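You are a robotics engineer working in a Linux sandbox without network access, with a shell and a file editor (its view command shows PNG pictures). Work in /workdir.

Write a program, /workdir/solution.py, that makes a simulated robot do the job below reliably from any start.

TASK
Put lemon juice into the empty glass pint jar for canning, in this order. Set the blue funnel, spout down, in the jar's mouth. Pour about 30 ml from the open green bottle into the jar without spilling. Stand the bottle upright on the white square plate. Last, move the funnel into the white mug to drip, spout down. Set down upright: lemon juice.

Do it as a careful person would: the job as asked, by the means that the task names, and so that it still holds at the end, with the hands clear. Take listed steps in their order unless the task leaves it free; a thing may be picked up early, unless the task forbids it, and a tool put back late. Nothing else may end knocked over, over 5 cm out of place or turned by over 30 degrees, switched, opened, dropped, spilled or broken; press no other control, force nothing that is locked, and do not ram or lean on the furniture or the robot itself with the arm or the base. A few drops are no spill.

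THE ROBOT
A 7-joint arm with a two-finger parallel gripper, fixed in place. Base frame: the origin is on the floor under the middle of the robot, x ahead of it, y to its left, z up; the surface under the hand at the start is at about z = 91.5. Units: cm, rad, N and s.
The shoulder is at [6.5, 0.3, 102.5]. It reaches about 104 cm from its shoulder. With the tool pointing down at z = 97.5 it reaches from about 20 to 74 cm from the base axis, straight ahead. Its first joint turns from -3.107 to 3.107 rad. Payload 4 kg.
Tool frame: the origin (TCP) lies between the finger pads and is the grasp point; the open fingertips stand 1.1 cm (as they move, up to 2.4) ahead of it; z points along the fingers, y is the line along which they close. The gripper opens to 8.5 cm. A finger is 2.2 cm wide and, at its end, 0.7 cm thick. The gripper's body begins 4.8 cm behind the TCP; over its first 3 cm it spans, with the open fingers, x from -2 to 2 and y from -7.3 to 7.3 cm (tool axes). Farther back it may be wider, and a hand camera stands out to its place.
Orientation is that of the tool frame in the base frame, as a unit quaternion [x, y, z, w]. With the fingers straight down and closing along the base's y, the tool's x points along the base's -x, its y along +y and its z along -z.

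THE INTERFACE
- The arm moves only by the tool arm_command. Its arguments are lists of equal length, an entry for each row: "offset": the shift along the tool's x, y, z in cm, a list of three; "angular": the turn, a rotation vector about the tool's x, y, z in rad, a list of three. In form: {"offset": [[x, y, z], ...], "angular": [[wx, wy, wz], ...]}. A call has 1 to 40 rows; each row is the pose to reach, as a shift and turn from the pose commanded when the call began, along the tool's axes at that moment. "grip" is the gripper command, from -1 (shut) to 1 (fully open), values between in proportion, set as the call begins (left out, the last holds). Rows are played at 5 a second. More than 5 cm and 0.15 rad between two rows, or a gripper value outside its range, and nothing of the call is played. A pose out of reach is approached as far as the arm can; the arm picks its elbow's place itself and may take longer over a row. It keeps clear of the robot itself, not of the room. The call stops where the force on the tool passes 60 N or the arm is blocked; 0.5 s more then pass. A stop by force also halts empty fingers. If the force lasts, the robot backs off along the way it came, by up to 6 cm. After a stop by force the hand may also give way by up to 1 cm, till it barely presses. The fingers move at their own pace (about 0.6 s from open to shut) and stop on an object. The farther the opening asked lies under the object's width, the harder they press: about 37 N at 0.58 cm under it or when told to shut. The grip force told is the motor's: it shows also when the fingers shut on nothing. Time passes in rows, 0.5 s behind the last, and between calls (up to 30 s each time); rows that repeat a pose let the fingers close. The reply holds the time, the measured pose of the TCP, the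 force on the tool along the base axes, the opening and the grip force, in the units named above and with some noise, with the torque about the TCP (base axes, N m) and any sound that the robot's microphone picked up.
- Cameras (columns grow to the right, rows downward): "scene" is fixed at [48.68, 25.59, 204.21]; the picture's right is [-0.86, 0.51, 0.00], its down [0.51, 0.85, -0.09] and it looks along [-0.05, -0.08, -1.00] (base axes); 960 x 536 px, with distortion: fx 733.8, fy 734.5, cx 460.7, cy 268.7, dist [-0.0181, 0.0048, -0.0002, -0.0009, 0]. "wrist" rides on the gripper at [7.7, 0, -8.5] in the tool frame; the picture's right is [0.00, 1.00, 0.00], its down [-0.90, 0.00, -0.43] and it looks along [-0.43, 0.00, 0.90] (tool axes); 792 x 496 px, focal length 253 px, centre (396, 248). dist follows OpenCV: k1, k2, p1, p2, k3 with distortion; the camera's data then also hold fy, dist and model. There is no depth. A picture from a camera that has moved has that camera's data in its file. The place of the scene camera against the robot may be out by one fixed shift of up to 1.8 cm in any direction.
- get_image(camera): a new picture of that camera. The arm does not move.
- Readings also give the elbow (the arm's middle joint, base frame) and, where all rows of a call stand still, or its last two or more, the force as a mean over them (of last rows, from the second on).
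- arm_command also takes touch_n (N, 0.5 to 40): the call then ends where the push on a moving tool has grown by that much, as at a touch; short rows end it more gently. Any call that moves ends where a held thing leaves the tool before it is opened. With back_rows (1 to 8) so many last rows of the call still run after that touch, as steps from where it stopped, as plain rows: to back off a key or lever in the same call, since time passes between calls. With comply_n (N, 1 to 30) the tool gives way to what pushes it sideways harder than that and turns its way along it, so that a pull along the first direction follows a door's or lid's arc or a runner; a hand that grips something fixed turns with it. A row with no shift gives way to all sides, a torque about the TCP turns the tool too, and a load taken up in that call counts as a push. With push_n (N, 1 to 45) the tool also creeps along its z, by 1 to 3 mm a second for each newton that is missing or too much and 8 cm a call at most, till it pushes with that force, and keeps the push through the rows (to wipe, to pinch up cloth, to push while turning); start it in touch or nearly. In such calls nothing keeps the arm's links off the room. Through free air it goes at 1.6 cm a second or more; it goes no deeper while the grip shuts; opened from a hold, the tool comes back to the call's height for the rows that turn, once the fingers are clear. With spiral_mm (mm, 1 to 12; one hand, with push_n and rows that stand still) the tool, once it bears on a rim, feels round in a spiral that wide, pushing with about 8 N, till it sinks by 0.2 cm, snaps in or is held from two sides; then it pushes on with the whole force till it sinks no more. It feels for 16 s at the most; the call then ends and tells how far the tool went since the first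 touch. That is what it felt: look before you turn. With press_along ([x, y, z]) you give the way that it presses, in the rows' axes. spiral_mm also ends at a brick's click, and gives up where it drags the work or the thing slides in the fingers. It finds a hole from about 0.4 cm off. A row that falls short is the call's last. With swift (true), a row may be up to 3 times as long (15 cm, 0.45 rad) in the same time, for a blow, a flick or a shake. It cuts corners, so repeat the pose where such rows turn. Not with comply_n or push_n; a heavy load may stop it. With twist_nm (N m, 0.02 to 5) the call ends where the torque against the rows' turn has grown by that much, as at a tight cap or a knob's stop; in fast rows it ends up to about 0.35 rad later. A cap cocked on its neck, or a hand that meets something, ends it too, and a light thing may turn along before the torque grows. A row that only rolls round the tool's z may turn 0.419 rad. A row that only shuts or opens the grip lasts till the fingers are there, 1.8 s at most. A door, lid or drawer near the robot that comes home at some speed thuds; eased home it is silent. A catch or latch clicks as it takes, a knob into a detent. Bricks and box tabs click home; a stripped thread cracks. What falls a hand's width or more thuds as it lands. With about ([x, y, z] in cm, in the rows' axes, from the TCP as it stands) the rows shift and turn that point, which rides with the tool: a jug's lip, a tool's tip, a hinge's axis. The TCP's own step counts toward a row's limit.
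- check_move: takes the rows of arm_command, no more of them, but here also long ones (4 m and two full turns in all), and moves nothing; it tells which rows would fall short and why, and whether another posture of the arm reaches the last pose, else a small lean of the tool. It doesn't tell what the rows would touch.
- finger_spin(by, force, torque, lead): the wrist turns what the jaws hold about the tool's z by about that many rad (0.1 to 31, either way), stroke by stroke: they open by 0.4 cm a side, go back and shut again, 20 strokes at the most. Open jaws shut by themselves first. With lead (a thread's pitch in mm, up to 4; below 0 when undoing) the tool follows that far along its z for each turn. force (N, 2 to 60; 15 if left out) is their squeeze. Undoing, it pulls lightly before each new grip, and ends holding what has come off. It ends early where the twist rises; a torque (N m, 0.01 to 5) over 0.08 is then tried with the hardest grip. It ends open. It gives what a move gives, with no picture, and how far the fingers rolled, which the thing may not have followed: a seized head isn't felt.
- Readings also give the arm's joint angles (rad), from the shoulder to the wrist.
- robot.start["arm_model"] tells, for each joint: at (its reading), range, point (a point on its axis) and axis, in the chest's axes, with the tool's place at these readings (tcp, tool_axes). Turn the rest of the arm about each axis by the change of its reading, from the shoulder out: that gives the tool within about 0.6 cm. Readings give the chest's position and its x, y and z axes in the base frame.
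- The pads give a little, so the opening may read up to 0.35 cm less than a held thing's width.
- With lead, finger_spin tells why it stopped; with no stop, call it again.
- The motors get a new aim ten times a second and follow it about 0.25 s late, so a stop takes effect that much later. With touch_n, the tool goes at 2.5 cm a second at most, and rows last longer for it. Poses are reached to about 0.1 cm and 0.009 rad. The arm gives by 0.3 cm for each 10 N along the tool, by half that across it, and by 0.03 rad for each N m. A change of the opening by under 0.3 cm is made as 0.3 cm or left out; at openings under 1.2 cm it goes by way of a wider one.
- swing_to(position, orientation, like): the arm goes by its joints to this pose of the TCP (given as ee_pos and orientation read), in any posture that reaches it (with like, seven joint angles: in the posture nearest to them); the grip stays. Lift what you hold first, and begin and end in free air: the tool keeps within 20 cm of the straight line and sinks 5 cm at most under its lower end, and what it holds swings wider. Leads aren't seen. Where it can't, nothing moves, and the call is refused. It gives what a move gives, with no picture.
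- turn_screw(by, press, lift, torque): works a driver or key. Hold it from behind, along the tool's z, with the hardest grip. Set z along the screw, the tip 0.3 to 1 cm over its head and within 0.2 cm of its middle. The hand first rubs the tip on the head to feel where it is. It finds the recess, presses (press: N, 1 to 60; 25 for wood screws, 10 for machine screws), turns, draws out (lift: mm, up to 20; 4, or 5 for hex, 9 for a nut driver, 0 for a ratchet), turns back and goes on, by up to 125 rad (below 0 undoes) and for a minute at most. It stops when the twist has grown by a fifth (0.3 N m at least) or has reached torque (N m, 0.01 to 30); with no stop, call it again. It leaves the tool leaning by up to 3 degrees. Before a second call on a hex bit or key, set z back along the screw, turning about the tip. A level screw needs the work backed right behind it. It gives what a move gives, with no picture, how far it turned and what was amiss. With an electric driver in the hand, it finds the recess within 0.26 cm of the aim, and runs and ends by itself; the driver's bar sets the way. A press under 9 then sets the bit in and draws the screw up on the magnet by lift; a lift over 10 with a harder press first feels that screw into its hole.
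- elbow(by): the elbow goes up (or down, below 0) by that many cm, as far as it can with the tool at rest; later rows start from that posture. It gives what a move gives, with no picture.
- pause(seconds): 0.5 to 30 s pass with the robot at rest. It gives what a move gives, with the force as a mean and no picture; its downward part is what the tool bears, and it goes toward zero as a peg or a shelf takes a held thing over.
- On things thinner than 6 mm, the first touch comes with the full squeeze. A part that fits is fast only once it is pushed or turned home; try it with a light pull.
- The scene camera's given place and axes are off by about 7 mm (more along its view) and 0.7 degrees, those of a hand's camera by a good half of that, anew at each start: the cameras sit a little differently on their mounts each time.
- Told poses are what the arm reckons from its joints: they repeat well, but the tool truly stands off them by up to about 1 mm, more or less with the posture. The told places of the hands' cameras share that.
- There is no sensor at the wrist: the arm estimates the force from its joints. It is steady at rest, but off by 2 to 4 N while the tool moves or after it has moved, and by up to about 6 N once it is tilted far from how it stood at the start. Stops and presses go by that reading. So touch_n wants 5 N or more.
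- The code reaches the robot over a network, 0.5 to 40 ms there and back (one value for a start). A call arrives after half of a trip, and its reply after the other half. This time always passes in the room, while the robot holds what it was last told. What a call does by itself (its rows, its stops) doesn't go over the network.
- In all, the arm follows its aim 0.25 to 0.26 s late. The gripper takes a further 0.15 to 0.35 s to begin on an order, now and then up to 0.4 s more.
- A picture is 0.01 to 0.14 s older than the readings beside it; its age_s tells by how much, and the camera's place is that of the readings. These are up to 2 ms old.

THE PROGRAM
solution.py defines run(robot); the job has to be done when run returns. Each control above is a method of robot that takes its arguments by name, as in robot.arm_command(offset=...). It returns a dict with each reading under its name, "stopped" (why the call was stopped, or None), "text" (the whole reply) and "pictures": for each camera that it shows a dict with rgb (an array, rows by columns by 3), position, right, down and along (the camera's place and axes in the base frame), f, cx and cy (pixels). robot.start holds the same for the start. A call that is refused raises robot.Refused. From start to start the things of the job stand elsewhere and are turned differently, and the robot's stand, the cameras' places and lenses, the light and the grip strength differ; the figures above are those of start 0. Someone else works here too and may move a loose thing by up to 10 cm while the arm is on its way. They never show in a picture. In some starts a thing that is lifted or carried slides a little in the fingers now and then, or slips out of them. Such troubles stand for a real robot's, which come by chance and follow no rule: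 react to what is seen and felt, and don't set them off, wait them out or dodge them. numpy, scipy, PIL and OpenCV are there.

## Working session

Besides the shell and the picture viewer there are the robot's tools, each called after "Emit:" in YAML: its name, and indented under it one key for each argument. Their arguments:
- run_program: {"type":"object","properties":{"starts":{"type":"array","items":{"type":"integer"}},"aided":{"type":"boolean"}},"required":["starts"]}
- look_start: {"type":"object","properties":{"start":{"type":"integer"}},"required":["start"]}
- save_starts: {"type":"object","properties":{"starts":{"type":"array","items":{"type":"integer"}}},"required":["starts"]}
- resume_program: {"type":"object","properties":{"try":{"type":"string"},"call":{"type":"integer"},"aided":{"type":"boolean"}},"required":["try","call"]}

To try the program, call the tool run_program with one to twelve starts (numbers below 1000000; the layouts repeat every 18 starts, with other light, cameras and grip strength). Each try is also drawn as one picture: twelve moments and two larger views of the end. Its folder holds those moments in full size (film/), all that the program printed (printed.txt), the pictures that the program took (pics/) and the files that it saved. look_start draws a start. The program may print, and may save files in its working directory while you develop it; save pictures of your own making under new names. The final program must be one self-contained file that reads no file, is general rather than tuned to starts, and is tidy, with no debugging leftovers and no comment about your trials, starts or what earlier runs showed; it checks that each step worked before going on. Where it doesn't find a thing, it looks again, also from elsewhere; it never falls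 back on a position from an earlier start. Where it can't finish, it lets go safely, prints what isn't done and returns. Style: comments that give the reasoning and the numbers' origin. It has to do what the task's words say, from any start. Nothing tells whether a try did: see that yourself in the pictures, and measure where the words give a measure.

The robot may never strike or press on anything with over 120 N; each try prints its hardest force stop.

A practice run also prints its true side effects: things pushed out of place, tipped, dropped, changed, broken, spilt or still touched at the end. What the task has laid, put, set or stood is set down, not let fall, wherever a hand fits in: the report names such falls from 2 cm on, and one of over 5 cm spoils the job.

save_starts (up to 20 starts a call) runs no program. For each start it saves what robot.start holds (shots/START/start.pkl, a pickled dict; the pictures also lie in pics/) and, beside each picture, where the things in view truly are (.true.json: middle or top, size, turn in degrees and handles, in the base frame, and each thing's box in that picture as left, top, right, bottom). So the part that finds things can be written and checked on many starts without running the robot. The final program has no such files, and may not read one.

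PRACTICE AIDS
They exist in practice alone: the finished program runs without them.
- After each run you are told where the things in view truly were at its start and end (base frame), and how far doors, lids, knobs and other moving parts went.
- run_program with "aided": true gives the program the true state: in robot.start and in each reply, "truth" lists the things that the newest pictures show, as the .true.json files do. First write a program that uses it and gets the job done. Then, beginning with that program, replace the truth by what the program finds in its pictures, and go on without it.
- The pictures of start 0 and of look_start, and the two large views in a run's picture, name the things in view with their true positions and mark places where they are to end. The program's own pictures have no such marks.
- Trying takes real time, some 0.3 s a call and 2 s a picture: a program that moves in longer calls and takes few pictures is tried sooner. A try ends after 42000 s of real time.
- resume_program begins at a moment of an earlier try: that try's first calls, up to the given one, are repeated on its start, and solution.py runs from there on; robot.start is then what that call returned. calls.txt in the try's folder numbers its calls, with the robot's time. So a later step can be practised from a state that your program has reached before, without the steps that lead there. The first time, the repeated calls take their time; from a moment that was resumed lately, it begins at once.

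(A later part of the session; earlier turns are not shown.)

```bash
cd /workdir/dev; cat src/c_plan.py; cat src/dbg.py 2>/dev/null || cat dbg.py; cat build.sh; cat ed.py
```

```text
# ---------------------------------------------------------------------------------------------- planning

def box(x, y, z):
    """Points, 2 cm apart at most, on the faces of a box given by its three spans."""
    axes = [np.linspace(low, high, int((high - low) / 2) + 2) for low, high in (x, y, z)]
    points = np.stack(np.meshgrid(*axes), -1).reshape(-1, 3)
    return points[np.isin(points[:, 0], x).astype(int) + np.isin(points[:, 1], y) + np.isin(points[:, 2], z) >= 2]


def hand_body(opening):
    """Points on the hand in the tool frame: the told sizes, and the rest measured in scene pictures."""
    half, tip = opening / 2, np.interp(opening, [0, 5, 8.5], [2.4, 2.1, 1.1])
    knuckle = np.interp(opening, [0, 8.5], [6.6, 7.4])
    finger = np.r_[box((-1.1, 1.1), (half, half + 0.7), (-1.2, tip)),
                   box((-1.4, 1.4), (half, half + 2.0), (-3.5, -2.0)),
                   box((-2.0, 2.0), (3.0, knuckle), (-9.7, -4.5))]
    wrist = [circle(4.7, z, 10) for z in np.arange(-30, -13, 3.0)]
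    return np.vstack([finger, finger * [1, -1, 1], circle(3.8, -8, 12), circle(3.8, -11, 12), *wrist,
                      box((-5.5, -3.5), (-2.0, 2.0), (-12.0, -8.5)),        # the block under the hand
                      box((6.5, 9.5), (-2.5, 2.5), (-11.0, -8.5)),          # the camera
                      box((4.5, 7.7), (-4.8, 4.8), (-17.0, -13.5))])        # the housing behind it


FUNNEL_BODY = np.r_[circle(FUNNEL_R, 0, 20), circle(SPOUT_R, -FUNNEL_H, 10)]
BOTTLE_BODY = np.vstack([circle(np.interp(z, BOTTLE_Z, BOTTLE_OUTSIDE), z, 12)
                         for z in np.r_[0:17:2.5, 17:BOTTLE_H:0.6]])


class Room:
    """Where things stand, and how far a point is from them."""

    # Upright cylinders (radius, height) that enclose each thing; the mug's takes in its handle.
    HULLS = {"jar": [(4.5, JAR_H)], "mug": [(7.7, MUG_H)], "berries": [(8.0, 23.0)], "plate": [(12.5, PLATE_H)],
             "bottle": [(BOTTLE_R, 19.0), (3.3, 21.0), (2.0, BOTTLE_H)]}
    POST = (-6.0, 17.0, 4.0, 250.0)     # the scene camera's post on the robot's stand
    RIGHT_LIMIT = -42.0                 # the canning pot stands beyond this y

    def __init__(self):
        self.xy = {}            # name -> place on the counter
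        self.funnel = None      # pose of the middle of the funnel's rim
        self.stove = None       # y of the stove's back

    def but(self, funnel=None, **places):
        """The room as it would be with some things elsewhere."""
        room = Room()
        room.xy, room.funnel, room.stove = {**self.xy, **places}, funnel or self.funnel, self.stove
        return room

    def funnel_in(self, vessel):
        height = self.funnel.p[2] - COUNTER
        return abs(height - SEATS.get(vessel, np.inf)) < 1.0 and lean(self.funnel.R[:, 2]) < 15

    def footing(self, xy):
        """The height of what the bottle stands on at this place."""
        return PLATE_FLOOR if apart(xy, self.xy["plate"]) < PLATE_R else 0.0

    def bottle_on_plate(self):
        # The plate's flat floor reaches 6.5 cm from its middle.
        return "plate" in self.xy and apart(self.xy["bottle"], self.xy["plate"]) < 6.5 - BOTTLE_R

    def gap(self, points, skip=(), floor=2.0):
        """The least distance from the points to anything; floor allows for flat clutter on the counter."""
        cylinders = [(*xy, radius, COUNTER + height) for name, xy in self.xy.items() if name not in skip
                     for radius, height in self.HULLS[name]] + [self.POST]
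        if "funnel" not in skip:
            top = self.funnel.p[2] + FUNNEL_R * np.sin(np.radians(lean(self.funnel.R[:, 2])))
            cylinders.append((*self.funnel.p[:2], FUNNEL_R, top))
        x, y, z = np.reshape(points, (-1, 3)).T
        outside = [(np.hypot(x - cx, y - cy) - radius, z - top) for cx, cy, radius, top in cylinders]
        # The ledge on top of the stove's back stands out by 1 cm.
        outside.append((self.stove - 1.0 - y, z - COUNTER - STOVE_H))
        gaps = [np.where((a > 0) & (b > 0), np.hypot(a, b), np.maximum(a, b)).min() for a, b in outside]
        return min(*gaps, z.min() - COUNTER - floor, y.min() - self.RIGHT_LIMIT)

    def sweep(self, body, poses, **options):
        return self.gap(np.array([pose.carry(body) for pose in poses]), **options)


class Chain:
    """The arm's joints, to rehearse paths: left to itself, the arm takes the smallest joint steps."""

    LINK_R = 6.0        # encloses the links round the lines between the joints

    def __init__(self, start):
        model, chest = start["arm_model"], Pose(np.array(start["chest position"]), np.array(start["chest axes"]).T)
        self.zero, self.limits = np.array(model["at"]), np.array(model["range"])
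        self.points = chest.carry(np.array(model["point"]))
        self.axes = np.array([unit(chest.R @ axis) for axis in model["axis"]])
        self.tool = chest @ Pose(np.array(model["tcp"]), np.array(model["tool_axes"]).T)

    def place(self, angles):
        """The tool's pose, and a point on and the direction of each joint's axis."""
        link, points, axes = Pose(np.zeros(3), np.eye(3)), [], []
        turns = Rotation.from_rotvec(self.axes * (angles - self.zero)[:, None]).as_matrix()
        for point, axis, rotation in zip(self.points, self.axes, turns):
            points.append(link.carry(point))
            axes.append(link.R @ axis)
            link = link @ Pose(point - rotation @ point, rotation)
        return link @ self.tool, np.array(points), np.array(axes)

    def rehearse(self, angles, poses, room):
        """The angles after the poses, and how near (rad) a joint came to a limit; None if the arm cannot follow."""
        angles, links, spare = np.array(angles, float), [], np.inf
        for pose in poses:
            for _ in range(2):
                tool, points, axes = self.place(angles)
                miss = np.r_[(pose.p - tool.p) / 100, Rotation.from_matrix(pose.R @ tool.R.T).as_rotvec()]
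                step = np.linalg.pinv(np.r_[np.cross(axes, tool.p - points).T / 100, axes.T]) @ miss
                angles += step
                spare = min(spare, (angles - self.limits[:, 0]).min(), (self.limits[:, 1] - angles).min())
                if abs(step).max() > 0.3 or spare < 0.04:
                    return None
            links += [np.linspace(points[1], points[3], 8)[3:], np.linspace(points[3], points[5], 8)]
        return (angles, spare) if room.gap(np.vstack(links)) > self.LINK_R else None


def overhead(start, goal, z):
    """Up to the height z, across, and down to the goal."""
    return [start, start.at_height(max(z, start.p[2])), goal.at_height(max(z, goal.p[2])), goal]


def effort(a, b):
    """The cost of turning the hand: a quarter turn is worth 1 cm of gap."""
    return Rotation.from_matrix(a.R.T @ b.R).magnitude() / (np.pi / 2)


def pinch(funnel, bearing, flip):
    """The tool's pose with the fingers astride the funnel's wall, at this bearing round its rim."""
    wall = turn(UP, bearing) @ turn([0, 1, 0], FUNNEL_WALL)
    across, down = flip * wall[:, 0], -wall[:, 2]
    # The fingertips end 3 cm down the wall: that allows for sliding, and stays above a vessel's lip.
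    return funnel @ Pose(WALL_R * heading(bearing) + 0.6 * down, np.c_[np.cross(across, down), across, down])


# ---------------------------------------------------------------------------------------------- pouring

AMOUNT, ENOUGH = 30.0, 26.0     # the amount asked for, and the least that is not topped up
SURPLUS = 13.0                  # measured: the bottle pours as if it held this much more than its level says
ROW = 0.2                       # s per row
CARRY = 12.5                    # the bottle's foot stays above the mug and the salt jar, even if it slides
# Gripped at this height and pitch, the bottle shows its collar, its juice and its label to the camera.
BOTTLE_GRIP = Pose(15.3 * UP, tool_axes(0, 5))
POURING_BODY = np.r_[BOTTLE_BODY, BOTTLE_GRIP.carry(hand_body(7.0))]
SLICES = np.linspace(BOTTLE_Z[0], BOTTLE_H, 240)
SLICE_R = np.interp(SLICES, BOTTLE_Z, BOTTLE_INSIDE)


def volume(level):
    return float(np.interp(level, SLICES, np.cumsum(np.pi * SLICE_R ** 2) * (SLICES[1] - SLICES[0])))


def capacity(tilt, head=0.0):
    """What the tilted bottle holds with the juice standing this far over its lip."""
    cos, sin = np.cos(np.radians(tilt)), np.sin(np.radians(tilt))
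    surface = BOTTLE_H * cos - SLICE_R[-1] * sin + np.asarray(head)[..., None]
    chord = np.clip((SLICES * cos - surface) / (sin * SLICE_R), -1, 1)
    return np.sum(SLICE_R ** 2 * (np.arccos(chord) - chord * np.sqrt(1 - chord ** 2)), -1) * (SLICES[1] - SLICES[0])


def outflow(juice, tilts):
    """What runs out while the bottle passes these tilts, a row each.

    The rate, 21 ml/s at 1 cm of head and about in proportion to it, is fitted to measured pours.
    """
    heads, left = np.linspace(0, 2, 11), juice
    for tilt in np.interp(np.arange(0, len(tilts) - 1, 0.25), np.arange(len(tilts)), tilts):
        left -= ROW / 4 * 21.0 * np.interp(left, capacity(tilt, heads), heads) ** 1.07
    return juice - left


def dip(juice, wanted):
    """The tilts, a row each, of a short dip that pours the wanted amount.

    A slow trickle creeps back along the neck and splashes, so the bottle goes briskly some 4 degrees past
    the tilt at which it begins to run. It is righted while it still runs, which also makes the amount
    depend less on knowing that tilt exactly.
    """
    juice += SURPLUS
    onset = brentq(lambda tilt: capacity(tilt) - juice, 40, 110)
    hold = max(2, round(wanted / 2.0) - 1)

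    def tilts(past):
        return onset + np.r_[-5.0, -0.5, [past] * hold, -2.0, -8.0, -10.0]

    return tilts(brentq(lambda past: outflow(juice, tilts(past)) - wanted, 0, 7.5))


def pouring_pose(rim, yaw, side, tilt):
    """The bottle's pose at a tilt about its x, which heads along yaw, on the way to pouring into the funnel."""
    axes = turn(UP, yaw) @ turn([1, 0, 0], side * tilt)
    toward = -side * heading(yaw + 90)
    lip = np.array([0, -side * MOUTH_R, BOTTLE_H])
    # The stream falls in an arc: from 1 cm short of the middle it passes through the funnel's throat.
    short = np.interp(tilt, [0, 55], [11.5, 1.0])
    # The lip is as low as the funnel's rim allows under the bottle and the hand, and the mug under the foot.
    body = (POURING_BODY - lip) @ axes.T - short * toward
    over_funnel = np.hypot(body[:, 0], body[:, 1]) < FUNNEL_R + 0.7
    foot = COUNTER + np.interp(tilt, [0, 60], [CARRY, MUG_H + 1.0])
    height = max(rim[2] + 0.8 - body[over_funnel, 2].min(initial=0.0), foot - ((BOTTLE_BODY - lip) @ axes[2]).min())
    return Pose(np.r_[rim[:2], height] - short * toward - axes @ lip, axes)


# ---------------------------------------------------------------------------------------------- routes

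# One way to do a move: the poses to pass, the least gap to things on the way, and a cost in cm of gap.
Route = namedtuple("Route", "poses gap cost way", defaults=[None])
HIGH = COUNTER + 36.0           # at this height the empty hand passes over the bottle and the stove's back
OPEN, ASTRIDE = 8.5, 3.0        # openings: the widest, and for going astride the funnel's wall
# With this grip on the bottle the hand passes over the jar, and the palm just clears the bottle's shoulder.
STEEP_GRIP = Pose(np.array([-0.6, 0.0, 16.3]), tool_axes(0, 30))


class Planner:
    """Chooses routes for the arm from given joint angles in a given room.

    Each method returns a Route, or None. Given then, a function of the planner at a route's end and of that
    route, only routes are taken from which then finds a way on.
    """

    def __init__(self, chain, room, angles, pose=None):
        self.chain, self.room, self.angles = chain, room, np.array(angles, float)
        self.start = pose or chain.place(self.angles)[0]

    def best(self, routes, then=None):
        """Gaps under 4 cm, and joints that come within 0.35 rad of a limit, count against a route."""
        rehearsed = []
        for route in sorted((route._replace(cost=route.cost + np.interp(route.gap, [0, 1.5, 4], [8, 2.5, 0]))
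                             for route in routes if route.gap > 0.3), key=lambda route: route.cost):
            if len(rehearsed) >= (24 if then else 1) and route.cost >= min(r.cost for r, _ in rehearsed):
                break
            result = self.chain.rehearse(self.angles, through(route.poses), self.room)
            if result is not None:
                rehearsed.append((route._replace(cost=route.cost + 12 * max(0.35 - result[1], 0)), result[0]))
        found = []
        for route, angles in sorted(rehearsed, key=lambda pair: pair[0].cost):
            following = then(Planner(self.chain, self.room, angles, route.poses[-1]), route) if then else route
            if following is not None:
                found.append(route._replace(cost=route.cost + following.cost, gap=min(route.gap, following.gap))
                             if then else route)
                if not then or len(found) == 4:
                    break
        return min(found, key=lambda route: route.cost, default=None)

    def approaches(self, grasp, back, lift, opening, skip, floor, cost=0.0):
        """Ways for the empty hand: poses[3] is a look from back cm before the grasp, poses[4] the grasp."""
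        hand, before = hand_body(opening), grasp.backed(back)
        last = [grasp, grasp.shifted(lift * UP)]
        gap = self.room.sweep(hand, through([before, before] + last, step=2.0), skip=skip, floor=floor)
        if gap < 0:
            return []
        # High up, the wrist cannot bend the hand far down, so a lower way is offered too.
        ways = [overhead(self.start, before, z) for z in (before.p[2] + 6.0, HIGH)]
        return [Route(way + last, min(gap, self.room.sweep(hand, through(way), floor=floor)),
                      cost + extra + effort(self.start, grasp)) for way, extra in zip(ways, (0.3, 0.0))]

    def loaded_gap(self, body, grasp, opening, poses, skip):
        """The least gap of the hand and of the body that it holds, on a way through the poses."""
        points = np.r_[hand_body(opening), grasp.inverse().carry(body)]
        return self.room.sweep(points, through(poses), skip=skip, floor=-5.0)

    def take_funnel(self, vessel):
        funnel = self.room.funnel
        skip = ("funnel",) + tuple(name for name in SEATS if self.room.funnel_in(name))
        routes = [route for bearing in range(0, 360, 15) for flip in (1, -1)
                  for route in self.approaches(pinch(funnel, bearing, flip), 7.0, 4.5, ASTRIDE, skip, -2.0)]
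        return self.best(routes, lambda then, route: then.carry_funnel(funnel.inverse() @ route.poses[4], vessel))

    def carry_funnel(self, grasp, vessel):
        """poses[2] has the camera over the vessel, poses[4] the spout, and poses[5] has the funnel seated."""
        xy, routes = self.room.xy[vessel], []
        for yaw in range(0, 360, 15):
            seated = upright(xy, SEATS[vessel], yaw) @ grasp
            over = seated.shifted(3.8 * UP)     # the spout goes 2.2 cm into a vessel
            look = over.shifted(np.r_[xy - over.carry(CAMERA)[:2], 0])
            for rise in (0.0, 4.5, 12.0, 16.5):
                z = over.p[2] + rise
                poses = overhead(self.start, look, z)[:3] + [over.at_height(z), over, seated]
                gap = min(self.loaded_gap(FUNNEL_BODY, grasp, 0.4, poses[1:3], ("funnel",)),
                          self.loaded_gap(FUNNEL_BODY, grasp, 0.4, poses[2:], ("funnel", vessel)))
                routes.append(Route(poses + [seated.backed(7.0)], gap, effort(self.start, seated) + rise / 4))
                if gap > 2.0:
                    break
        return self.best(routes)

    def take_bottle(self, then):
        xy = self.room.xy["bottle"]
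        return self.best([route for yaw in range(-30, 151, 5) for back in (10.0, 7.0) for route in self.approaches(
            upright(xy, 0, yaw) @ BOTTLE_GRIP, back, 1.0, OPEN, ("bottle",), 6.0, cost=(10.0 - back) / 3)], then)

    def carries(self, grasp, poses, skip, way=None):
        """Ways to carry the bottle upright to the first of the poses, which becomes poses[3], and through the rest."""
        gap, routes = self.loaded_gap(BOTTLE_BODY, grasp, 7.0, poses, ("bottle",) + skip), []
        for foot in (CARRY, RIM_IN_JAR + 2.0) if gap > 0 else ():
            path = overhead(self.start, poses[0], COUNTER + foot + grasp.p[2])
            across = self.loaded_gap(BOTTLE_BODY, grasp, 7.0, path[1:3], ("bottle",))
            cost = effort(self.start, poses[0]) + (foot - CARRY) / 8
            # The bottle is measured in the fingers before the rest of the way, so a gap there counts double.
            routes.append(Route(path + poses[1:], min(2 * gap, across), cost, way))
        return routes

    def pour(self, grasp, deepest):
        """The route's way is the heading and the side to pour from."""
        tilts, routes = np.linspace(0, deepest, 15), []
        for way in ((yaw, side) for yaw in range(0, 151, 10) for side in (1, -1)):
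            poses = [pouring_pose(self.room.funnel.p, *way, tilt) @ grasp for tilt in tilts]
            # The poses keep clear of the funnel and its jar by design.
            routes += self.carries(grasp, poses + poses[:1], ("funnel", "jar"), way)
        return self.best(routes, lambda then, _: then.stand_bottle(grasp, self.room.xy["plate"], PLATE_FLOOR))

    def stand_bottle(self, grasp, xy, height):
        """poses[4] has the bottle standing at this place."""
        goals = [upright(xy, height, yaw) @ grasp for yaw in range(-30, 151, 10)]
        return self.best([route for goal in goals for route in self.carries(
            grasp, [goal.shifted(3.0 * UP), goal, goal.backed(7.0)], ("plate",))])

    def serve(self, pouring):
        """The way to the bottle, from which it can be poured (if that is to be done) and stood on the plate."""
        if pouring:
            return self.take_bottle(lambda then, _: then.pour(BOTTLE_GRIP, 88.0))
        return self.take_bottle(lambda then, _: then.stand_bottle(BOTTLE_GRIP, self.room.xy["plate"], PLATE_FLOOR))

    def shift_bottle(self, xy):
        """The way to take the bottle with the steep grip and carry it low to this place; poses[7] stands it."""
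        routes = []
        for yaw in range(-30, 121, 10):
            grasp, goal = (upright(place, 0, yaw) @ STEEP_GRIP for place in (self.room.xy["bottle"], xy))
            for route in self.approaches(grasp, 9.0, 3.5, OPEN, ("bottle",), 6.0):
                poses = route.poses + [goal.shifted(3.5 * UP), goal, goal.backed(7.0)]
                gap = self.loaded_gap(BOTTLE_BODY, STEEP_GRIP, OPEN, poses[5:8], ("bottle", "plate"))
                routes.append(route._replace(poses=poses, gap=min(route.gap, gap)))
        return self.best(routes)




# ======== DEBUG
np.set_printoptions(precision=2, suppress=True, linewidth=200)
_T = {}
def _wrap(cls, name, after):
    old = getattr(cls, name)
    def new(self, *a, **k):
        r = old(self, *a, **k); after(self, r, *a); return r
    setattr(cls, name, new)
def _truth(r):
    t = r.get("truth") if isinstance(r, dict) else None
    if t:
        things = t["things"] if isinstance(t, dict) and "things" in t else t
        if isinstance(things, dict): things = [x for v in things.values() for x in (v["things"] if isinstance(v, dict) else v)]
        for x in things:
            for k in ("funnel", "juice bottle", "pint jar", "mug", "plate"):
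                if k in x["name"]: _T[k.split()[-1]] = x
def _t(k):
    x = _T.get(k)
    return "" if x is None else f" T{x['centre']} tilt{x.get('tilt')} z{x.get('foot_top_z')}"
class _R:
    def __init__(s, r): s.r = r; s.start = r.start; s.Refused = r.Refused; s.n = 0; _truth(r.start)
    def __getattr__(s, k):
        def f(**kw):
            o = getattr(s.r, k)(**kw); s.n += 1; _truth(o)
            if o.get("stopped"): print(f"  #{s.n} STOP", o["stopped"][:70], o["ee_pos"])
            elif "sound" in o.get("text", "") or "heard" in o.get("text", ""): print(f"  #{s.n}", [l for l in o["text"].split("\n") if "sound" in l or "heard" in l])
            return o
        return f
def _f(P): return f"{(P.p - 2.875 * P.R[:, 2])} lean{lean(P.R[:, 2]):.1f}"
_wrap(Job, "survey", lambda j, r, *a: print(f"#{j.robot.n} survey t{j.arm.reading['time']:.0f} f{j.room.funnel.p}", *[f"{k}{v}" for k, v in j.room.xy.items()], f"st{j.room.stove:.1f}"))
_wrap(Job, "see_funnel", lambda j, r, *a: print(f"#{j.robot.n} funnel", _f(r), _t("funnel")))
_wrap(Job, "see_bottle", lambda j, r, *a: print(f"#{j.robot.n} bottle", r, _t("bottle")))
_wrap(Job, "see_held_funnel", lambda j, r, *a: print(f"#{j.robot.n} held f", _f(j.arm.pose @ j.grasp.inverse()), j.grasp.p, _t("funnel")))
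_wrap(Job, "see_held_bottle", lambda j, r, *a: print(f"#{j.robot.n} held b", r[1].carry(12.2 * UP), f"lean{lean(r[1].R[:, 2]):.1f}", j.grasp.p, _t("bottle")))
_wrap(Job, "juice", lambda j, r, *a: print(f"#{j.robot.n} juice {r:.1f}"))
_wrap(Job, "seat_funnel", lambda j, r, v: print(f"#{j.robot.n} seated", j.room.xy[v], _t(v)))
_wrap(Arm, "lower", lambda j, r, *a: print(f"#{j.robot.n} lower", r))
_chosen = Job.chosen
def _c(route, goal):
    if route: print(f"route {goal}: gap{route.gap:.1f} cost{route.cost:.1f}", route.way or "")
    return _chosen(route, goal)
Job.chosen = staticmethod(_c)
_run = run
def run(robot):
    _run(_R(robot))
#!/bin/bash
# build.sh [debug tail]
cd /workdir/dev; cat src/a_head.py src/b_see.py src/c_plan.py src/d_job.py $1 > ../solution.py; python -m py_compile ../solution.py && wc -l ../solution.py
def sub(path, pairs):
    s=open('/workdir/dev/src/'+path).read()
    for a,b in pairs:
        assert s.count(a)==1,(s.count(a),a)
        s=s.replace(a,b)
    open('/workdir/dev/src/'+path,'w').write(s)
def cut(path,a,b,new):
    s=open('/workdir/dev/src/'+path).read(); assert s.count(a)==1,(s.count(a),a); i=s.index(a); j=s.index(b,i+1) if b else len(s)
    open('/workdir/dev/src/'+path,'w').write(s[:i]+new+s[j:])
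```

```bash
cd /workdir/dev; cat src/b_see.py
```

```text
# ---------------------------------------------------------------------------------------------- pictures

# How strongly a pixel has a colour, from its red, green and blue. Differences of channels change
# linearly across a blurred edge, so the middle of their step is the true edge.
TINTS = {
    "blue": lambda r, g, b: np.minimum(b - r, 1.8 * (g - r)),   # the navy pot and the stove lack the green
    "yellow": lambda r, g, b: np.minimum.reduce([r - b, 2.5 * r - 2 * g, 3 * g - 2 * r]),   # not lime, not wood
    "juice": lambda r, g, b: 0.6 * r + g - b,                   # juice is brighter than the empty green wall
    "green": lambda r, g, b: np.minimum(g - b, 4 * (g - r)),
    "red": lambda r, g, b: r - 2 * g + b,
    "white": lambda r, g, b: np.minimum(np.minimum(r, g), b),
    "grey": lambda r, g, b: (r + g + b) / 3,
}


class View:
    """A picture and its camera. mount corrects the told camera: a shift and a turn (rad) in its own axes."""

    def __init__(self, picture, mount=np.zeros(6), tints=None):
        self.picture = picture
        self.tints = {} if tints is None else tints
        told = np.array([picture["right"], picture["down"], picture["along"]], float)
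        self.place = np.asarray(picture["position"], float) + mount[:3] @ told
        self.axes = Rotation.from_rotvec(mount[3:]).as_matrix().T @ told
        self.focal = np.array([picture["f"], picture.get("fy") or picture["f"]], float)
        self.middle = np.array([picture["cx"], picture["cy"]], float)
        self.size = np.array(np.shape(picture["rgb"])[1::-1])

    def mounted(self, mount):
        return View(self.picture, mount, self.tints)

    def shifted(self, xy):
        return self.mounted(np.r_[self.axes[:, :2] @ xy, 0, 0, 0])

    def tint(self, name):
        if name not in self.tints:
            rgb = cv2.GaussianBlur(np.asarray(self.picture["rgb"], np.float32), (0, 0), 0.6)
            self.tints[name] = TINTS[name](*cv2.split(rgb))
        return self.tints[name]

    def project(self, points):
        local = (points - self.place) @ self.axes.T
        xy = local[..., :2] / np.maximum(local[..., 2:], 0.5)
        if self.picture.get("dist") is not None:
            k1, k2, p1, p2, k3 = self.picture["dist"]
            x, y = xy[..., 0], xy[..., 1]
            r2 = np.minimum(x * x + y * y, 2.0)
            xy = xy * (1 + r2 * (k1 + r2 * (k2 + r2 * k3)))[..., None] + np.stack(
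                [2 * p1 * x * y + p2 * (r2 + 2 * x * x), p1 * (r2 + 2 * y * y) + 2 * p2 * x * y], -1)
        return xy * self.focal + self.middle

    def shows(self, pixels):
        return np.all((pixels > 2) & (pixels < self.size - 3), axis=-1)

    def sample(self, name, points):
        """A tint at a two-dimensional array of points in space."""
        pixels = self.project(points).astype(np.float32)
        return cv2.remap(self.tint(name), pixels, None, cv2.INTER_LINEAR, borderMode=cv2.BORDER_REPLICATE)


class Chart:
    """A level grid onto which pictures are laid, so that a rim at a known height shows in its true size."""

    def __init__(self, middle, half, cell=0.2):
        self.cell = cell
        steps = np.arange(-half, half + cell / 2, cell)
        self.xy = np.stack(np.meshgrid(middle[0] + steps, middle[1] + steps), -1)

    def points(self, height):
        return np.dstack([self.xy, np.full(self.xy.shape[:2], COUNTER + height)])

    def draw(self, view, name, height):
        return view.sample(name, self.points(height))

    def share(self, view, name, height):
        """A tint as a share of the pixel's brightness, which shade does not change."""
        return self.draw(view, name, height) / (self.draw(view, "grey", height) + 15)

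    def ring(self, image, inner, outer, weight=np.ones_like):
        """The mean of the image over a ring round each cell, weighted by a function of the bearing."""
        reach = int(outer / self.cell) + 1
        y, x = np.mgrid[-reach:reach + 1, -reach:reach + 1] * self.cell
        r = np.hypot(x, y)
        band = np.clip((r - inner) / self.cell + 0.5, 0, 1) * np.clip((outer - r) / self.cell + 0.5, 0, 1)
        return cv2.filter2D(image.astype(np.float32), -1, (band * weight(np.arctan2(y, x)) / band.sum()))

    def roundness(self, image, inner, outer, noise):
        """How well the edges in a ring round each cell run along that ring, from -1 to 1."""
        gy, gx = np.gradient(image)
        power = gx * gx + gy * gy + noise ** 2
        return (self.ring((gx * gx - gy * gy) / power, inner, outer, lambda t: np.cos(2 * t))
                + self.ring(2 * gx * gy / power, inner, outer, lambda t: np.sin(2 * t)))

    def distance(self, xy):
        return np.linalg.norm(self.xy - np.asarray(xy)[:2], axis=-1)

    def peak(self, score):
        best = np.unravel_index(np.argmax(score), score.shape)
        top = np.clip(score - 0.85 * score[best], 0, None) * (self.distance(self.xy[best]) < 1.5) + 1e-15
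        return np.tensordot(top, self.xy) / top.sum(), float(score[best])


def ramp(value, low, high):
    return np.clip((value - low) / (high - low), 0, 1)


def counter_grey(view):
    """The brightness of the counter, which fills most of the space in front of the robot."""
    points = Chart((48.0, 6.0), 20.0, cell=1.0).points(0)
    shown = view.shows(view.project(points))
    return np.median(view.sample("grey", points)[shown] if shown.any() else view.tint("grey"))


def whiteness(chart, view, height):
    """0 for the counter and 1 for china."""
    counter = counter_grey(view)
    return ramp(chart.draw(view, "white", height), counter + 15, counter + 0.55 * (255 - counter))


def funnel_score(chart, view, height):
    blue = ramp(chart.share(view, "blue", height), 0.25, 0.55)
    return chart.ring(blue, 4.2, FUNNEL_R - 0.2) - chart.ring(blue, FUNNEL_R + 0.2, FUNNEL_R + 1.2)


def bottle_score(chart, view, height):
    """A lime disc as wide as the bottle; the green spoon and spatula are too narrow to fill one."""
    green = ramp(chart.share(view, "green", height), 0.3, 0.55)
    return chart.ring(green, -1, BOTTLE_R - 0.4) - 0.5 * chart.ring(green, BOTTLE_R + 0.3, BOTTLE_R + 1.5)


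def collar_score(chart, view, height):
    yellow = ramp(chart.share(view, "yellow", height), 0.25, 0.7)
    return chart.ring(yellow, 1.1, COLLAR_R + 0.1) - chart.ring(yellow, 2.0, 2.6)


def mug_score(chart, view, height):
    """A white rim with the counter outside it and shade within; the salt jar is white in the middle."""
    white = whiteness(chart, view, height)
    return (chart.ring(white, MUG_R - 0.5, MUG_R - 0.05) - chart.ring(white, MUG_R + 0.3, MUG_R + 1.0)
            - 0.4 * chart.ring(white, -1, 2.0))


def plate_score(chart, view, height):
    white = whiteness(chart, view, height)
    return chart.ring(white, -1, PLATE_R) - chart.ring(white, PLATE_R + 0.8, PLATE_R + 2.3)


def jar_score(chart, view, height):
    """Clear glass shows only as fine rings. Rings round anything white, black or coloured are other things."""
    grey = chart.draw(view, "grey", height)
    tinted = [ramp(chart.share(view, name, height), 0.3, 0.6) for name in ("blue", "green", "red")]
    filled = np.maximum.reduce(tinted + [whiteness(chart, view, height), ramp(grey / counter_grey(view), 0.65, 0.45)])
    rings = chart.roundness(np.log(grey + 20), JAR_LIP_R - 0.35, JAR_LIP_R + 0.35, chart.cell / 4)
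    return rings * (1 - ramp(chart.ring(filled, -1, MUG_R), 0.2, 0.45))


def berries_score(chart, view, height):
    return chart.ring(ramp(chart.share(view, "red", height), 0.4, 0.9), -1, 5.0)


WORK_AREA = Chart((57.0, 6.0), 40.0)    # all of the counter that the arm reaches with its hand pointing down
Kind = namedtuple("Kind", "score height least")     # least lies between the thing's score and clutter's
KINDS = {
    "funnel": Kind(funnel_score, FUNNEL_H, 0.35),
    "bottle": Kind(bottle_score, 17.0, 0.42),
    "collar": Kind(collar_score, COLLAR_Z, 0.15),
    "mug": Kind(mug_score, MUG_H, 0.2),
    "plate": Kind(plate_score, PLATE_H, 0.55),
    "jar": Kind(jar_score, JAR_H, 0.16),
    "berries": Kind(berries_score, 9.0, 0.42),       # the tall jar of strawberries, only ever an obstacle
}


def rate(name, views, chart=WORK_AREA, height=None, avoid=()):
    """The best place for the named thing and its mean score there. avoid lists where other things stand."""
    kind = KINDS[name]
    height = kind.height if height is None else height
    shown = [view.shows(view.project(chart.points(height))) for view in views]
    score = sum(kind.score(chart, view, height) * seen for view, seen in zip(views, shown))
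    score = score / np.maximum(sum(shown), 0.6 * len(views))
    for xy in avoid:
        score = score * (chart.distance(xy) > 6.0)
    return chart.peak(score)


def spot(name, views, chart=WORK_AREA, height=None, avoid=()):
    """Where the named thing stands, or None if nothing on the chart looks enough like it."""
    xy, score = rate(name, views, chart, height, avoid)
    return xy if score >= KINDS[name].least else None


def bare_places(view, chart):
    """The cells of the chart round which the counter is bare for a bottle's width."""
    shade = abs(np.log(chart.draw(view, "grey", 0) / counter_grey(view) + 0.01))
    tinted = [ramp(chart.share(view, name, 0), 0.3, 0.5) for name in ("blue", "green", "yellow", "red")]
    covered = chart.ring(np.maximum.reduce(tinted + [ramp(shade, 0.4, 0.6)]), -1, BOTTLE_R + 1.5)
    return chart.xy[(covered < 0.02) & view.shows(view.project(chart.points(0)))]


def stove_side(views):
    """The y of the stove's back: the upright plane on which the wrist pictures agree best."""
    x, z = np.meshgrid(np.arange(28, 72, 0.3), COUNTER + np.arange(3, 24, 0.3))
    places = np.arange(22, 50, 0.4)
    agreement = []
    for y in places:
        points = np.dstack([x, np.full_like(x, y), z])
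        drawn = [np.log(view.sample("grey", points) + 20) for view in views]
        detail = [cv2.GaussianBlur(d, (0, 0), 1.5) - cv2.GaussianBlur(d, (0, 0), 6) for d in drawn]
        agreement.append(sum(np.corrcoef(a.ravel(), b.ravel())[0, 1] for a, b in zip(detail, detail[1:])))
    return float(places[np.nanargmax(agreement)])


def mouth_middle(view, xy, height):
    """The middle of a jar or mug seen from straight above, where all its rings are concentric."""
    radii = np.arange(2.3, 4.3, 0.05)[:, None, None] * circle(1.0, count=90)

    def sharpness(middle):
        slope = np.diff(np.log(view.sample("grey", upright(middle, height).p + radii) + 20), axis=0)
        # Capping the slopes keeps a few highlights from outweighing the rest of a ring.
        return np.sum(np.mean(slope / np.hypot(slope, 0.03), axis=1) ** 2)

    chart = Chart(xy, 0.6, cell=0.04)
    return chart.peak(np.apply_along_axis(sharpness, 2, chart.xy))[0]


FUNNEL_OUTLINE = np.r_[circle(FUNNEL_R), circle(SPOUT_R, -FUNNEL_H, 60)]    # from the middle of its rim
Match = namedtuple("Match", "points normals edges shown")   # shown: how many points lie within the picture
Fit = namedtuple("Fit", "pose mount support")               # support: per view, the share of those that met an edge
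# How far a guess of the funnel's pose may be off: along three axes (cm) and about them.
STANDING = (1.5, 1.5, 0.05, 0.3, 0.3, 0.01)     # on the counter
RESTING = (1.5, 1.5, 0.5, 4.0, 4.0, 0.01)       # on or in anything
PINCHED = (0.7, 0.03, 0.7, 0.5, 8.0, 0.01)      # in the tool's axes: it can only slide along the flat pads


def match_outline(view, pose, reach, count=100):
    """Points of the funnel's outline, their outward normals in the picture, and the edges found along these."""
    pixels = view.project(pose.carry(FUNNEL_OUTLINE))
    a = cv2.convexHull(pixels.astype(np.float32), returnPoints=False).ravel()
    b = np.roll(a, -1)
    # Long sides of the hull bridge the hollows between rim and spout, and are no edges of the funnel.
    real = np.linalg.norm(FUNNEL_OUTLINE[a] - FUNNEL_OUTLINE[b], axis=1) < 1.0
    a, b = a[real], b[real]
    sides = pixels[b] - pixels[a]
    lengths = np.linalg.norm(sides, axis=1) + 1e-9
    marks = (np.arange(count) + 0.5) / count * lengths.sum()
    k = np.searchsorted(np.cumsum(lengths), marks)
    share = (1 - (np.cumsum(lengths)[k] - marks) / lengths[k])[:, None]
    points = FUNNEL_OUTLINE[a[k]] * (1 - share) + FUNNEL_OUTLINE[b[k]] * share
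    normals = np.c_[sides[k, 1], -sides[k, 0]] / lengths[k, None]
    start = view.project(pose.carry(points))
    offsets = np.arange(-reach - 1.5, reach + 1.6, 0.25)
    probes = start[:, None] + normals[:, None] * offsets[None, :, None]
    values = map_coordinates(view.tint("blue"), [probes[..., 1], probes[..., 0]], order=1, mode="nearest")
    if reach > 4:
        values = np.clip(values, 0, 45)     # hides the edges between lit and shaded blue from a wide search
    fall, offsets = values[:, :-12] - values[:, 12:], offsets[6:-6]
    best = fall.max(1, keepdims=True)
    weights = np.clip(fall - 0.6 * best, 0, None) * (abs(offsets - offsets[fall.argmax(1), None]) < 3) + 1e-12
    edges = start + normals * (weights @ offsets / weights.sum(1))[:, None]
    good = (best[:, 0] > 15) & view.shows(edges)    # 15 is well over the grain of a picture
    return Match(points[good], normals[good], edges[good], view.shows(start).sum())


def fit_funnel(views, guess, leeway, frame=None, mount=None):
    """Move the funnel from a guessed pose until its outline lies on the edges in all views.

    leeway counts in the given frame, or else in the funnel's own. Given a mount to start from, the camera's
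    mount is fitted too, within the accuracy that it is told to have.
    """
    frame = frame or guess
    x, scale = np.zeros(6), np.r_[leeway[:3], np.radians(leeway[3:])]
    if mount is not None:
        x, scale = np.r_[x, mount], np.r_[scale, 0.35, 0.35, 0.8, [0.006] * 3]

    def unpack(x):
        pose = frame @ Pose(x[:3], Rotation.from_rotvec(x[3:6]).as_matrix()) @ frame.inverse() @ guess
        return pose, views if mount is None else [view.mounted(x[6:]) for view in views]

    def misses(x, matches):
        pose, cameras = unpack(x)
        return [np.sum((view.project(pose.carry(match.points)) - match.edges) * match.normals, axis=1)
                for view, match in zip(cameras, matches)]

    def cost(x, matches, spread):
        # Cauchy's loss: edges of whatever hides part of the funnel count for little. A wide search trusts
        # its edges less, and so keeps closer to the guess.
        miss = np.concatenate(misses(x, matches))
        return np.r_[np.sign(miss) * 0.6 * np.sqrt(np.log1p((miss / spread) ** 2)), x / scale]

    for reach in (30, 20, 12, 6, 3, 3):     # pixels
        pose, cameras = unpack(x)
        matches = [match_outline(view, pose, reach) for view in cameras]
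        x = least_squares(cost, x, x_scale=scale, args=(matches, reach / 5), max_nfev=30).x
    met = np.array([np.sum(abs(miss) < 1.2) for miss in misses(x, matches)])
    return Fit(unpack(x)[0], x[6:], met / np.maximum([match.shown for match in matches], 25))


def collar_in(view, guess, within, squash=1.0):
    """The middle of the bottle's collar in a close view, no farther than within from a guessed pose; or None.

    Its left, right and lower ends in the picture fix it; the neck hides its far side.
    The soft bottle narrows in the grip, from foot to neck: squash scales it along the guess's y.
    """
    band = np.r_[circle(COLLAR_R, COLLAR_H / 2), circle(COLLAR_R, -COLLAR_H / 2)] * [1, squash, 1] @ guess.R.T
    tint = view.tint("yellow")

    def ends(middle):
        pixels = view.project(middle + band)
        return np.r_[pixels[:, 0].min(), pixels.max(0)]

    def edge(profile, index):
        """Where a profile steps, to a part of a pixel, near the given index."""
        steps = abs(np.diff(profile[index - 4:index + 4]))
        return index - 3.5 + np.average(np.arange(7), weights=np.clip(steps - 0.25 * steps.max(), 0, None) + 1e-9)

    found = []
    _, _, blobs, _ = cv2.connectedComponentsWithStats((tint > 0.35 * (view.tint("grey") + 15)).astype(np.uint8))
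    for x, y, w, h, area in blobs[1:]:
        if area > 40 and h < 1.3 * w and view.shows(np.array([[x - 2, y + h - 2], [x + w + 2, y + h + 2]])).all():
            across, down = tint[y:y + h].max(0), tint[:, x + 2 * w // 5:x + 3 * w // 5 + 1].mean(1)
            seen = np.array([edge(across, x), edge(across, x + w), edge(down, y + h)])
            found.append(least_squares(lambda middle, seen=seen: ends(middle) - seen, guess.p, max_nfev=20).x)
    best = min(found, key=lambda middle: np.linalg.norm(middle - guess.p), default=None)
    return best if best is not None and np.linalg.norm(best - guess.p) < within else None


def bottle_in_hand(view, guess, squash):
    """The pose of the held bottle's foot, from its collar and the top edge of its label; or None.

    The guess has x along the fingers and y across them. The flat pads let the bottle turn only about y.
    """
    collar = collar_in(view, guess @ Pose(COLLAR_Z * UP, np.eye(3)), 3.0, squash)
    if collar is None:
        return None
    edge = circle(BOTTLE_R, LABEL_TOP - COLLAR_Z) * [1, squash, 1]
    edge = edge[edge[:, 0] < -0.7 * BOTTLE_R]

    def pitched(degrees):
        return Pose(collar, guess.R @ turn([0, 1, 0], degrees))

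    def contrast(degrees):
        above, below = view.sample("green", pitched(degrees).carry(edge + np.array([0.12, -0.12])[:, None, None] * UP))
        return np.mean(np.clip(above, 0, 70) - np.clip(below, 0, 70))

    # Where a sheen hides the label's edge, the bottle is taken not to have turned.
    return pitched(summit(contrast, np.arange(-15, 15, 0.1), least=15) or 0.0) @ Pose(-COLLAR_Z * UP, np.eye(3))


def juice_level(view, bottle, squash):
    """The height of the juice over the foot of the upright bottle, or None.

    The far edge of the surface is used, because the label can hide the near one.
    """
    level_axes = along(bottle.p, bottle.R[:, 2]).R.T @ bottle.R
    arc = circle(1.0) * [1, squash, 1]
    arc = arc[arc[:, 0] > 0.4] @ level_axes.T

    def contrast(level):
        edge = bottle.carry(level * UP) + arc * np.interp(level, BOTTLE_Z, BOTTLE_INSIDE)
        juice, wall = view.sample("juice", edge + np.array([-0.1, 0.1])[:, None, None] * UP)
        return np.mean(np.clip(juice - wall, -40, 40))

    return summit(contrast, np.arange(9.0, 20.0, 0.01), least=8)


def summit(function, values, least):
    """The middle of a function's highest peak over the values, or None if that stays under least."""
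    heights = np.array([function(value) for value in values])
    best = np.argmax(heights)
    if heights[best] < least:
        return None
    weights = np.clip(heights - 0.5 * heights[best], 0, None)
    hills = np.cumsum(weights == 0)
    return float(np.average(values, weights=weights * (hills == hills[best])))
```

```bash
cd /workdir; ls runs | tail -20; cat runs/010_start14/printed.txt | cut -c1-220 | head -70
```

```text
009_start11
009_start2
009_start3
009_start4
009_start5
009_start6
009_start7
009_start8
009_start9
010_start14
011_start0
011_start13
011_start16
011_start5
012_start0
012_start10
012_start16
012_start17
012_start2
012_start5
#11 survey t18 f[51.51 -3.08 97.26] bottle[61.04 23.7 ] plate[70.21 -1.63] berries[89.09 -7.02] mug[36.86 -6.36] jar[40.62 12.33] st36.0
route the funnel: gap2.9 cost3.7 
#13 funnel [51.5  -3.12 94.3 ] lean0.3  T[51.5, -3.0, 94.4] tilt0 z[91.5, 97.3]
#15 funnel [51.46 -3.11 94.31] lean0.2  T[51.5, -3.0, 94.4] tilt0 z[91.5, 97.3]
#20 held f [51.44 -3.25 95.85] lean0.3 [-1.46 -5.24  0.07]  T[51.5, -3.2, 95.9] tilt0 z[92.9, 98.8]
route the jar: gap3.0 cost1.5 
#23 held f [ 38.1   18.03 109.33] lean0.2 [-1.49 -5.22  0.08]  T[38.1, 18.1, 109.4] tilt0 z[106.5, 112.3]
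#25 held f [ 40.63  12.09 109.34] lean0.4 [-1.46 -5.25  0.03]  T[40.7, 12.1, 109.4] tilt0 z[106.4, 112.3]
#27 lower None
#29 seated [40.63 12.03]  T[40.6, 12.2, 97.9] tilt0 z[91.5, 104.3]
#40 survey t63 f[ 40.65  12.17 107.99] bottle[61.01 23.78] plate[70.2 -1.6] berries[89.   -6.98] mug[36.86 -6.35] jar[40.65 12.17] st36.0
route the bottle: gap2.4 cost6.0 
#43 bottle [61.05 23.57]  T[61.0, 23.8, 103.7] tilt0 z[91.5, 115.8]
#45 bottle [61.   23.92]  T[61.0, 23.8, 103.7] tilt0 z[91.5, 115.8]
#50 held b [ 61.01  23.96 104.78] lean0.1 [-0.11  0.02 15.09]  T[61.0, 23.9, 104.6] tilt0 z[92.4, 116.8]
#52 held b [ 61.02  23.96 104.78] lean0.1 [-0.1   0.02 15.1 ]  T[61.0, 24.0, 104.6] tilt0 z[92.4, 116.8]
#52 juice 763.0
route the pouring place: gap2.4 cost5.8 (100, 1)
#56 held b [ 28.05   9.88 114.25] lean1.2 [-0.1  -0.03 15.12]  T[28.1, 9.9, 114.1] tilt0 z[101.9, 126.3]
#56 juice 762.5
#59 held b [ 28.12  10.08 110.36] lean69.8 [-0.15  0.11 15.13]  T[28.0, 10.0, 110.4] tilt70 z[101.3, 119.6]
#65 held b [ 27.95   9.85 114.29] lean1.7 [-0.1  -0.05 15.07]  T[28.0, 9.9, 114.1] tilt1 z[101.9, 126.4]
#65 juice 729.2
route the plate: gap2.3 cost3.2 
#68 held b [ 70.33  -1.57 107.34] lean1.2 [-0.11  0.03 15.12]  T[70.3, -1.6, 107.2] tilt1 z[95.0, 119.5]
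  #70 STOP stopped in row 7: the force on the tool changed by as much as was aske [70.13, -1.69, 107.15]
#70 lower 0.9290005377976627
#83 survey t158 f[ 40.66  12.18 108.  ] bottle[70.39 -1.81] plate[70.2 -1.6] berries[90.55 -6.78] mug[36.87 -6.33] jar[40.66 12.18] st36.0
route the funnel: gap3.4 cost2.3 
#85 funnel [ 40.64  12.09 105.03] lean0.6  T[40.7, 12.2, 105.1] tilt0 z[102.1, 108.0]
#87 funnel [ 40.65  12.13 105.03] lean0.4  T[40.7, 12.2, 105.1] tilt0 z[102.1, 108.0]
#92 held f [ 40.86  12.44 106.24] lean1.2 [-4.22 -4.27  0.36]  T[40.6, 12.0, 106.5] tilt0 z[103.6, 109.4]
route the mug: gap3.4 cost1.8 
#95 held f [ 37.53  -0.43 109.99] lean1.4 [-3.87 -3.87  0.04]  T[37.6, -0.4, 110.0] tilt1 z[107.0, 113.0]
#97 held f [ 36.79  -6.53 105.21] lean0.1 [-3.89 -3.86  0.08]  T[36.8, -6.5, 105.2] tilt1 z[102.3, 108.2]
  #99 STOP stopped in row 11: the force on the tool changed by as much as was ask [32.91, -10.49, 104.63]
#99 lower 0.8007309676956709
#101 seated [36.75 -6.61]  T[36.5, -8.1, 96.2] tilt0 z[91.5, 101.0]
#112 survey t202 f[ 36.77  -6.37 104.56] bottle[70.34 -1.81] plate[70.2 -1.6] berries[90.51 -6.88] mug[36.77 -6.37] jar[40.68 12.41] st36.0
Done: 33 ml poured.
```

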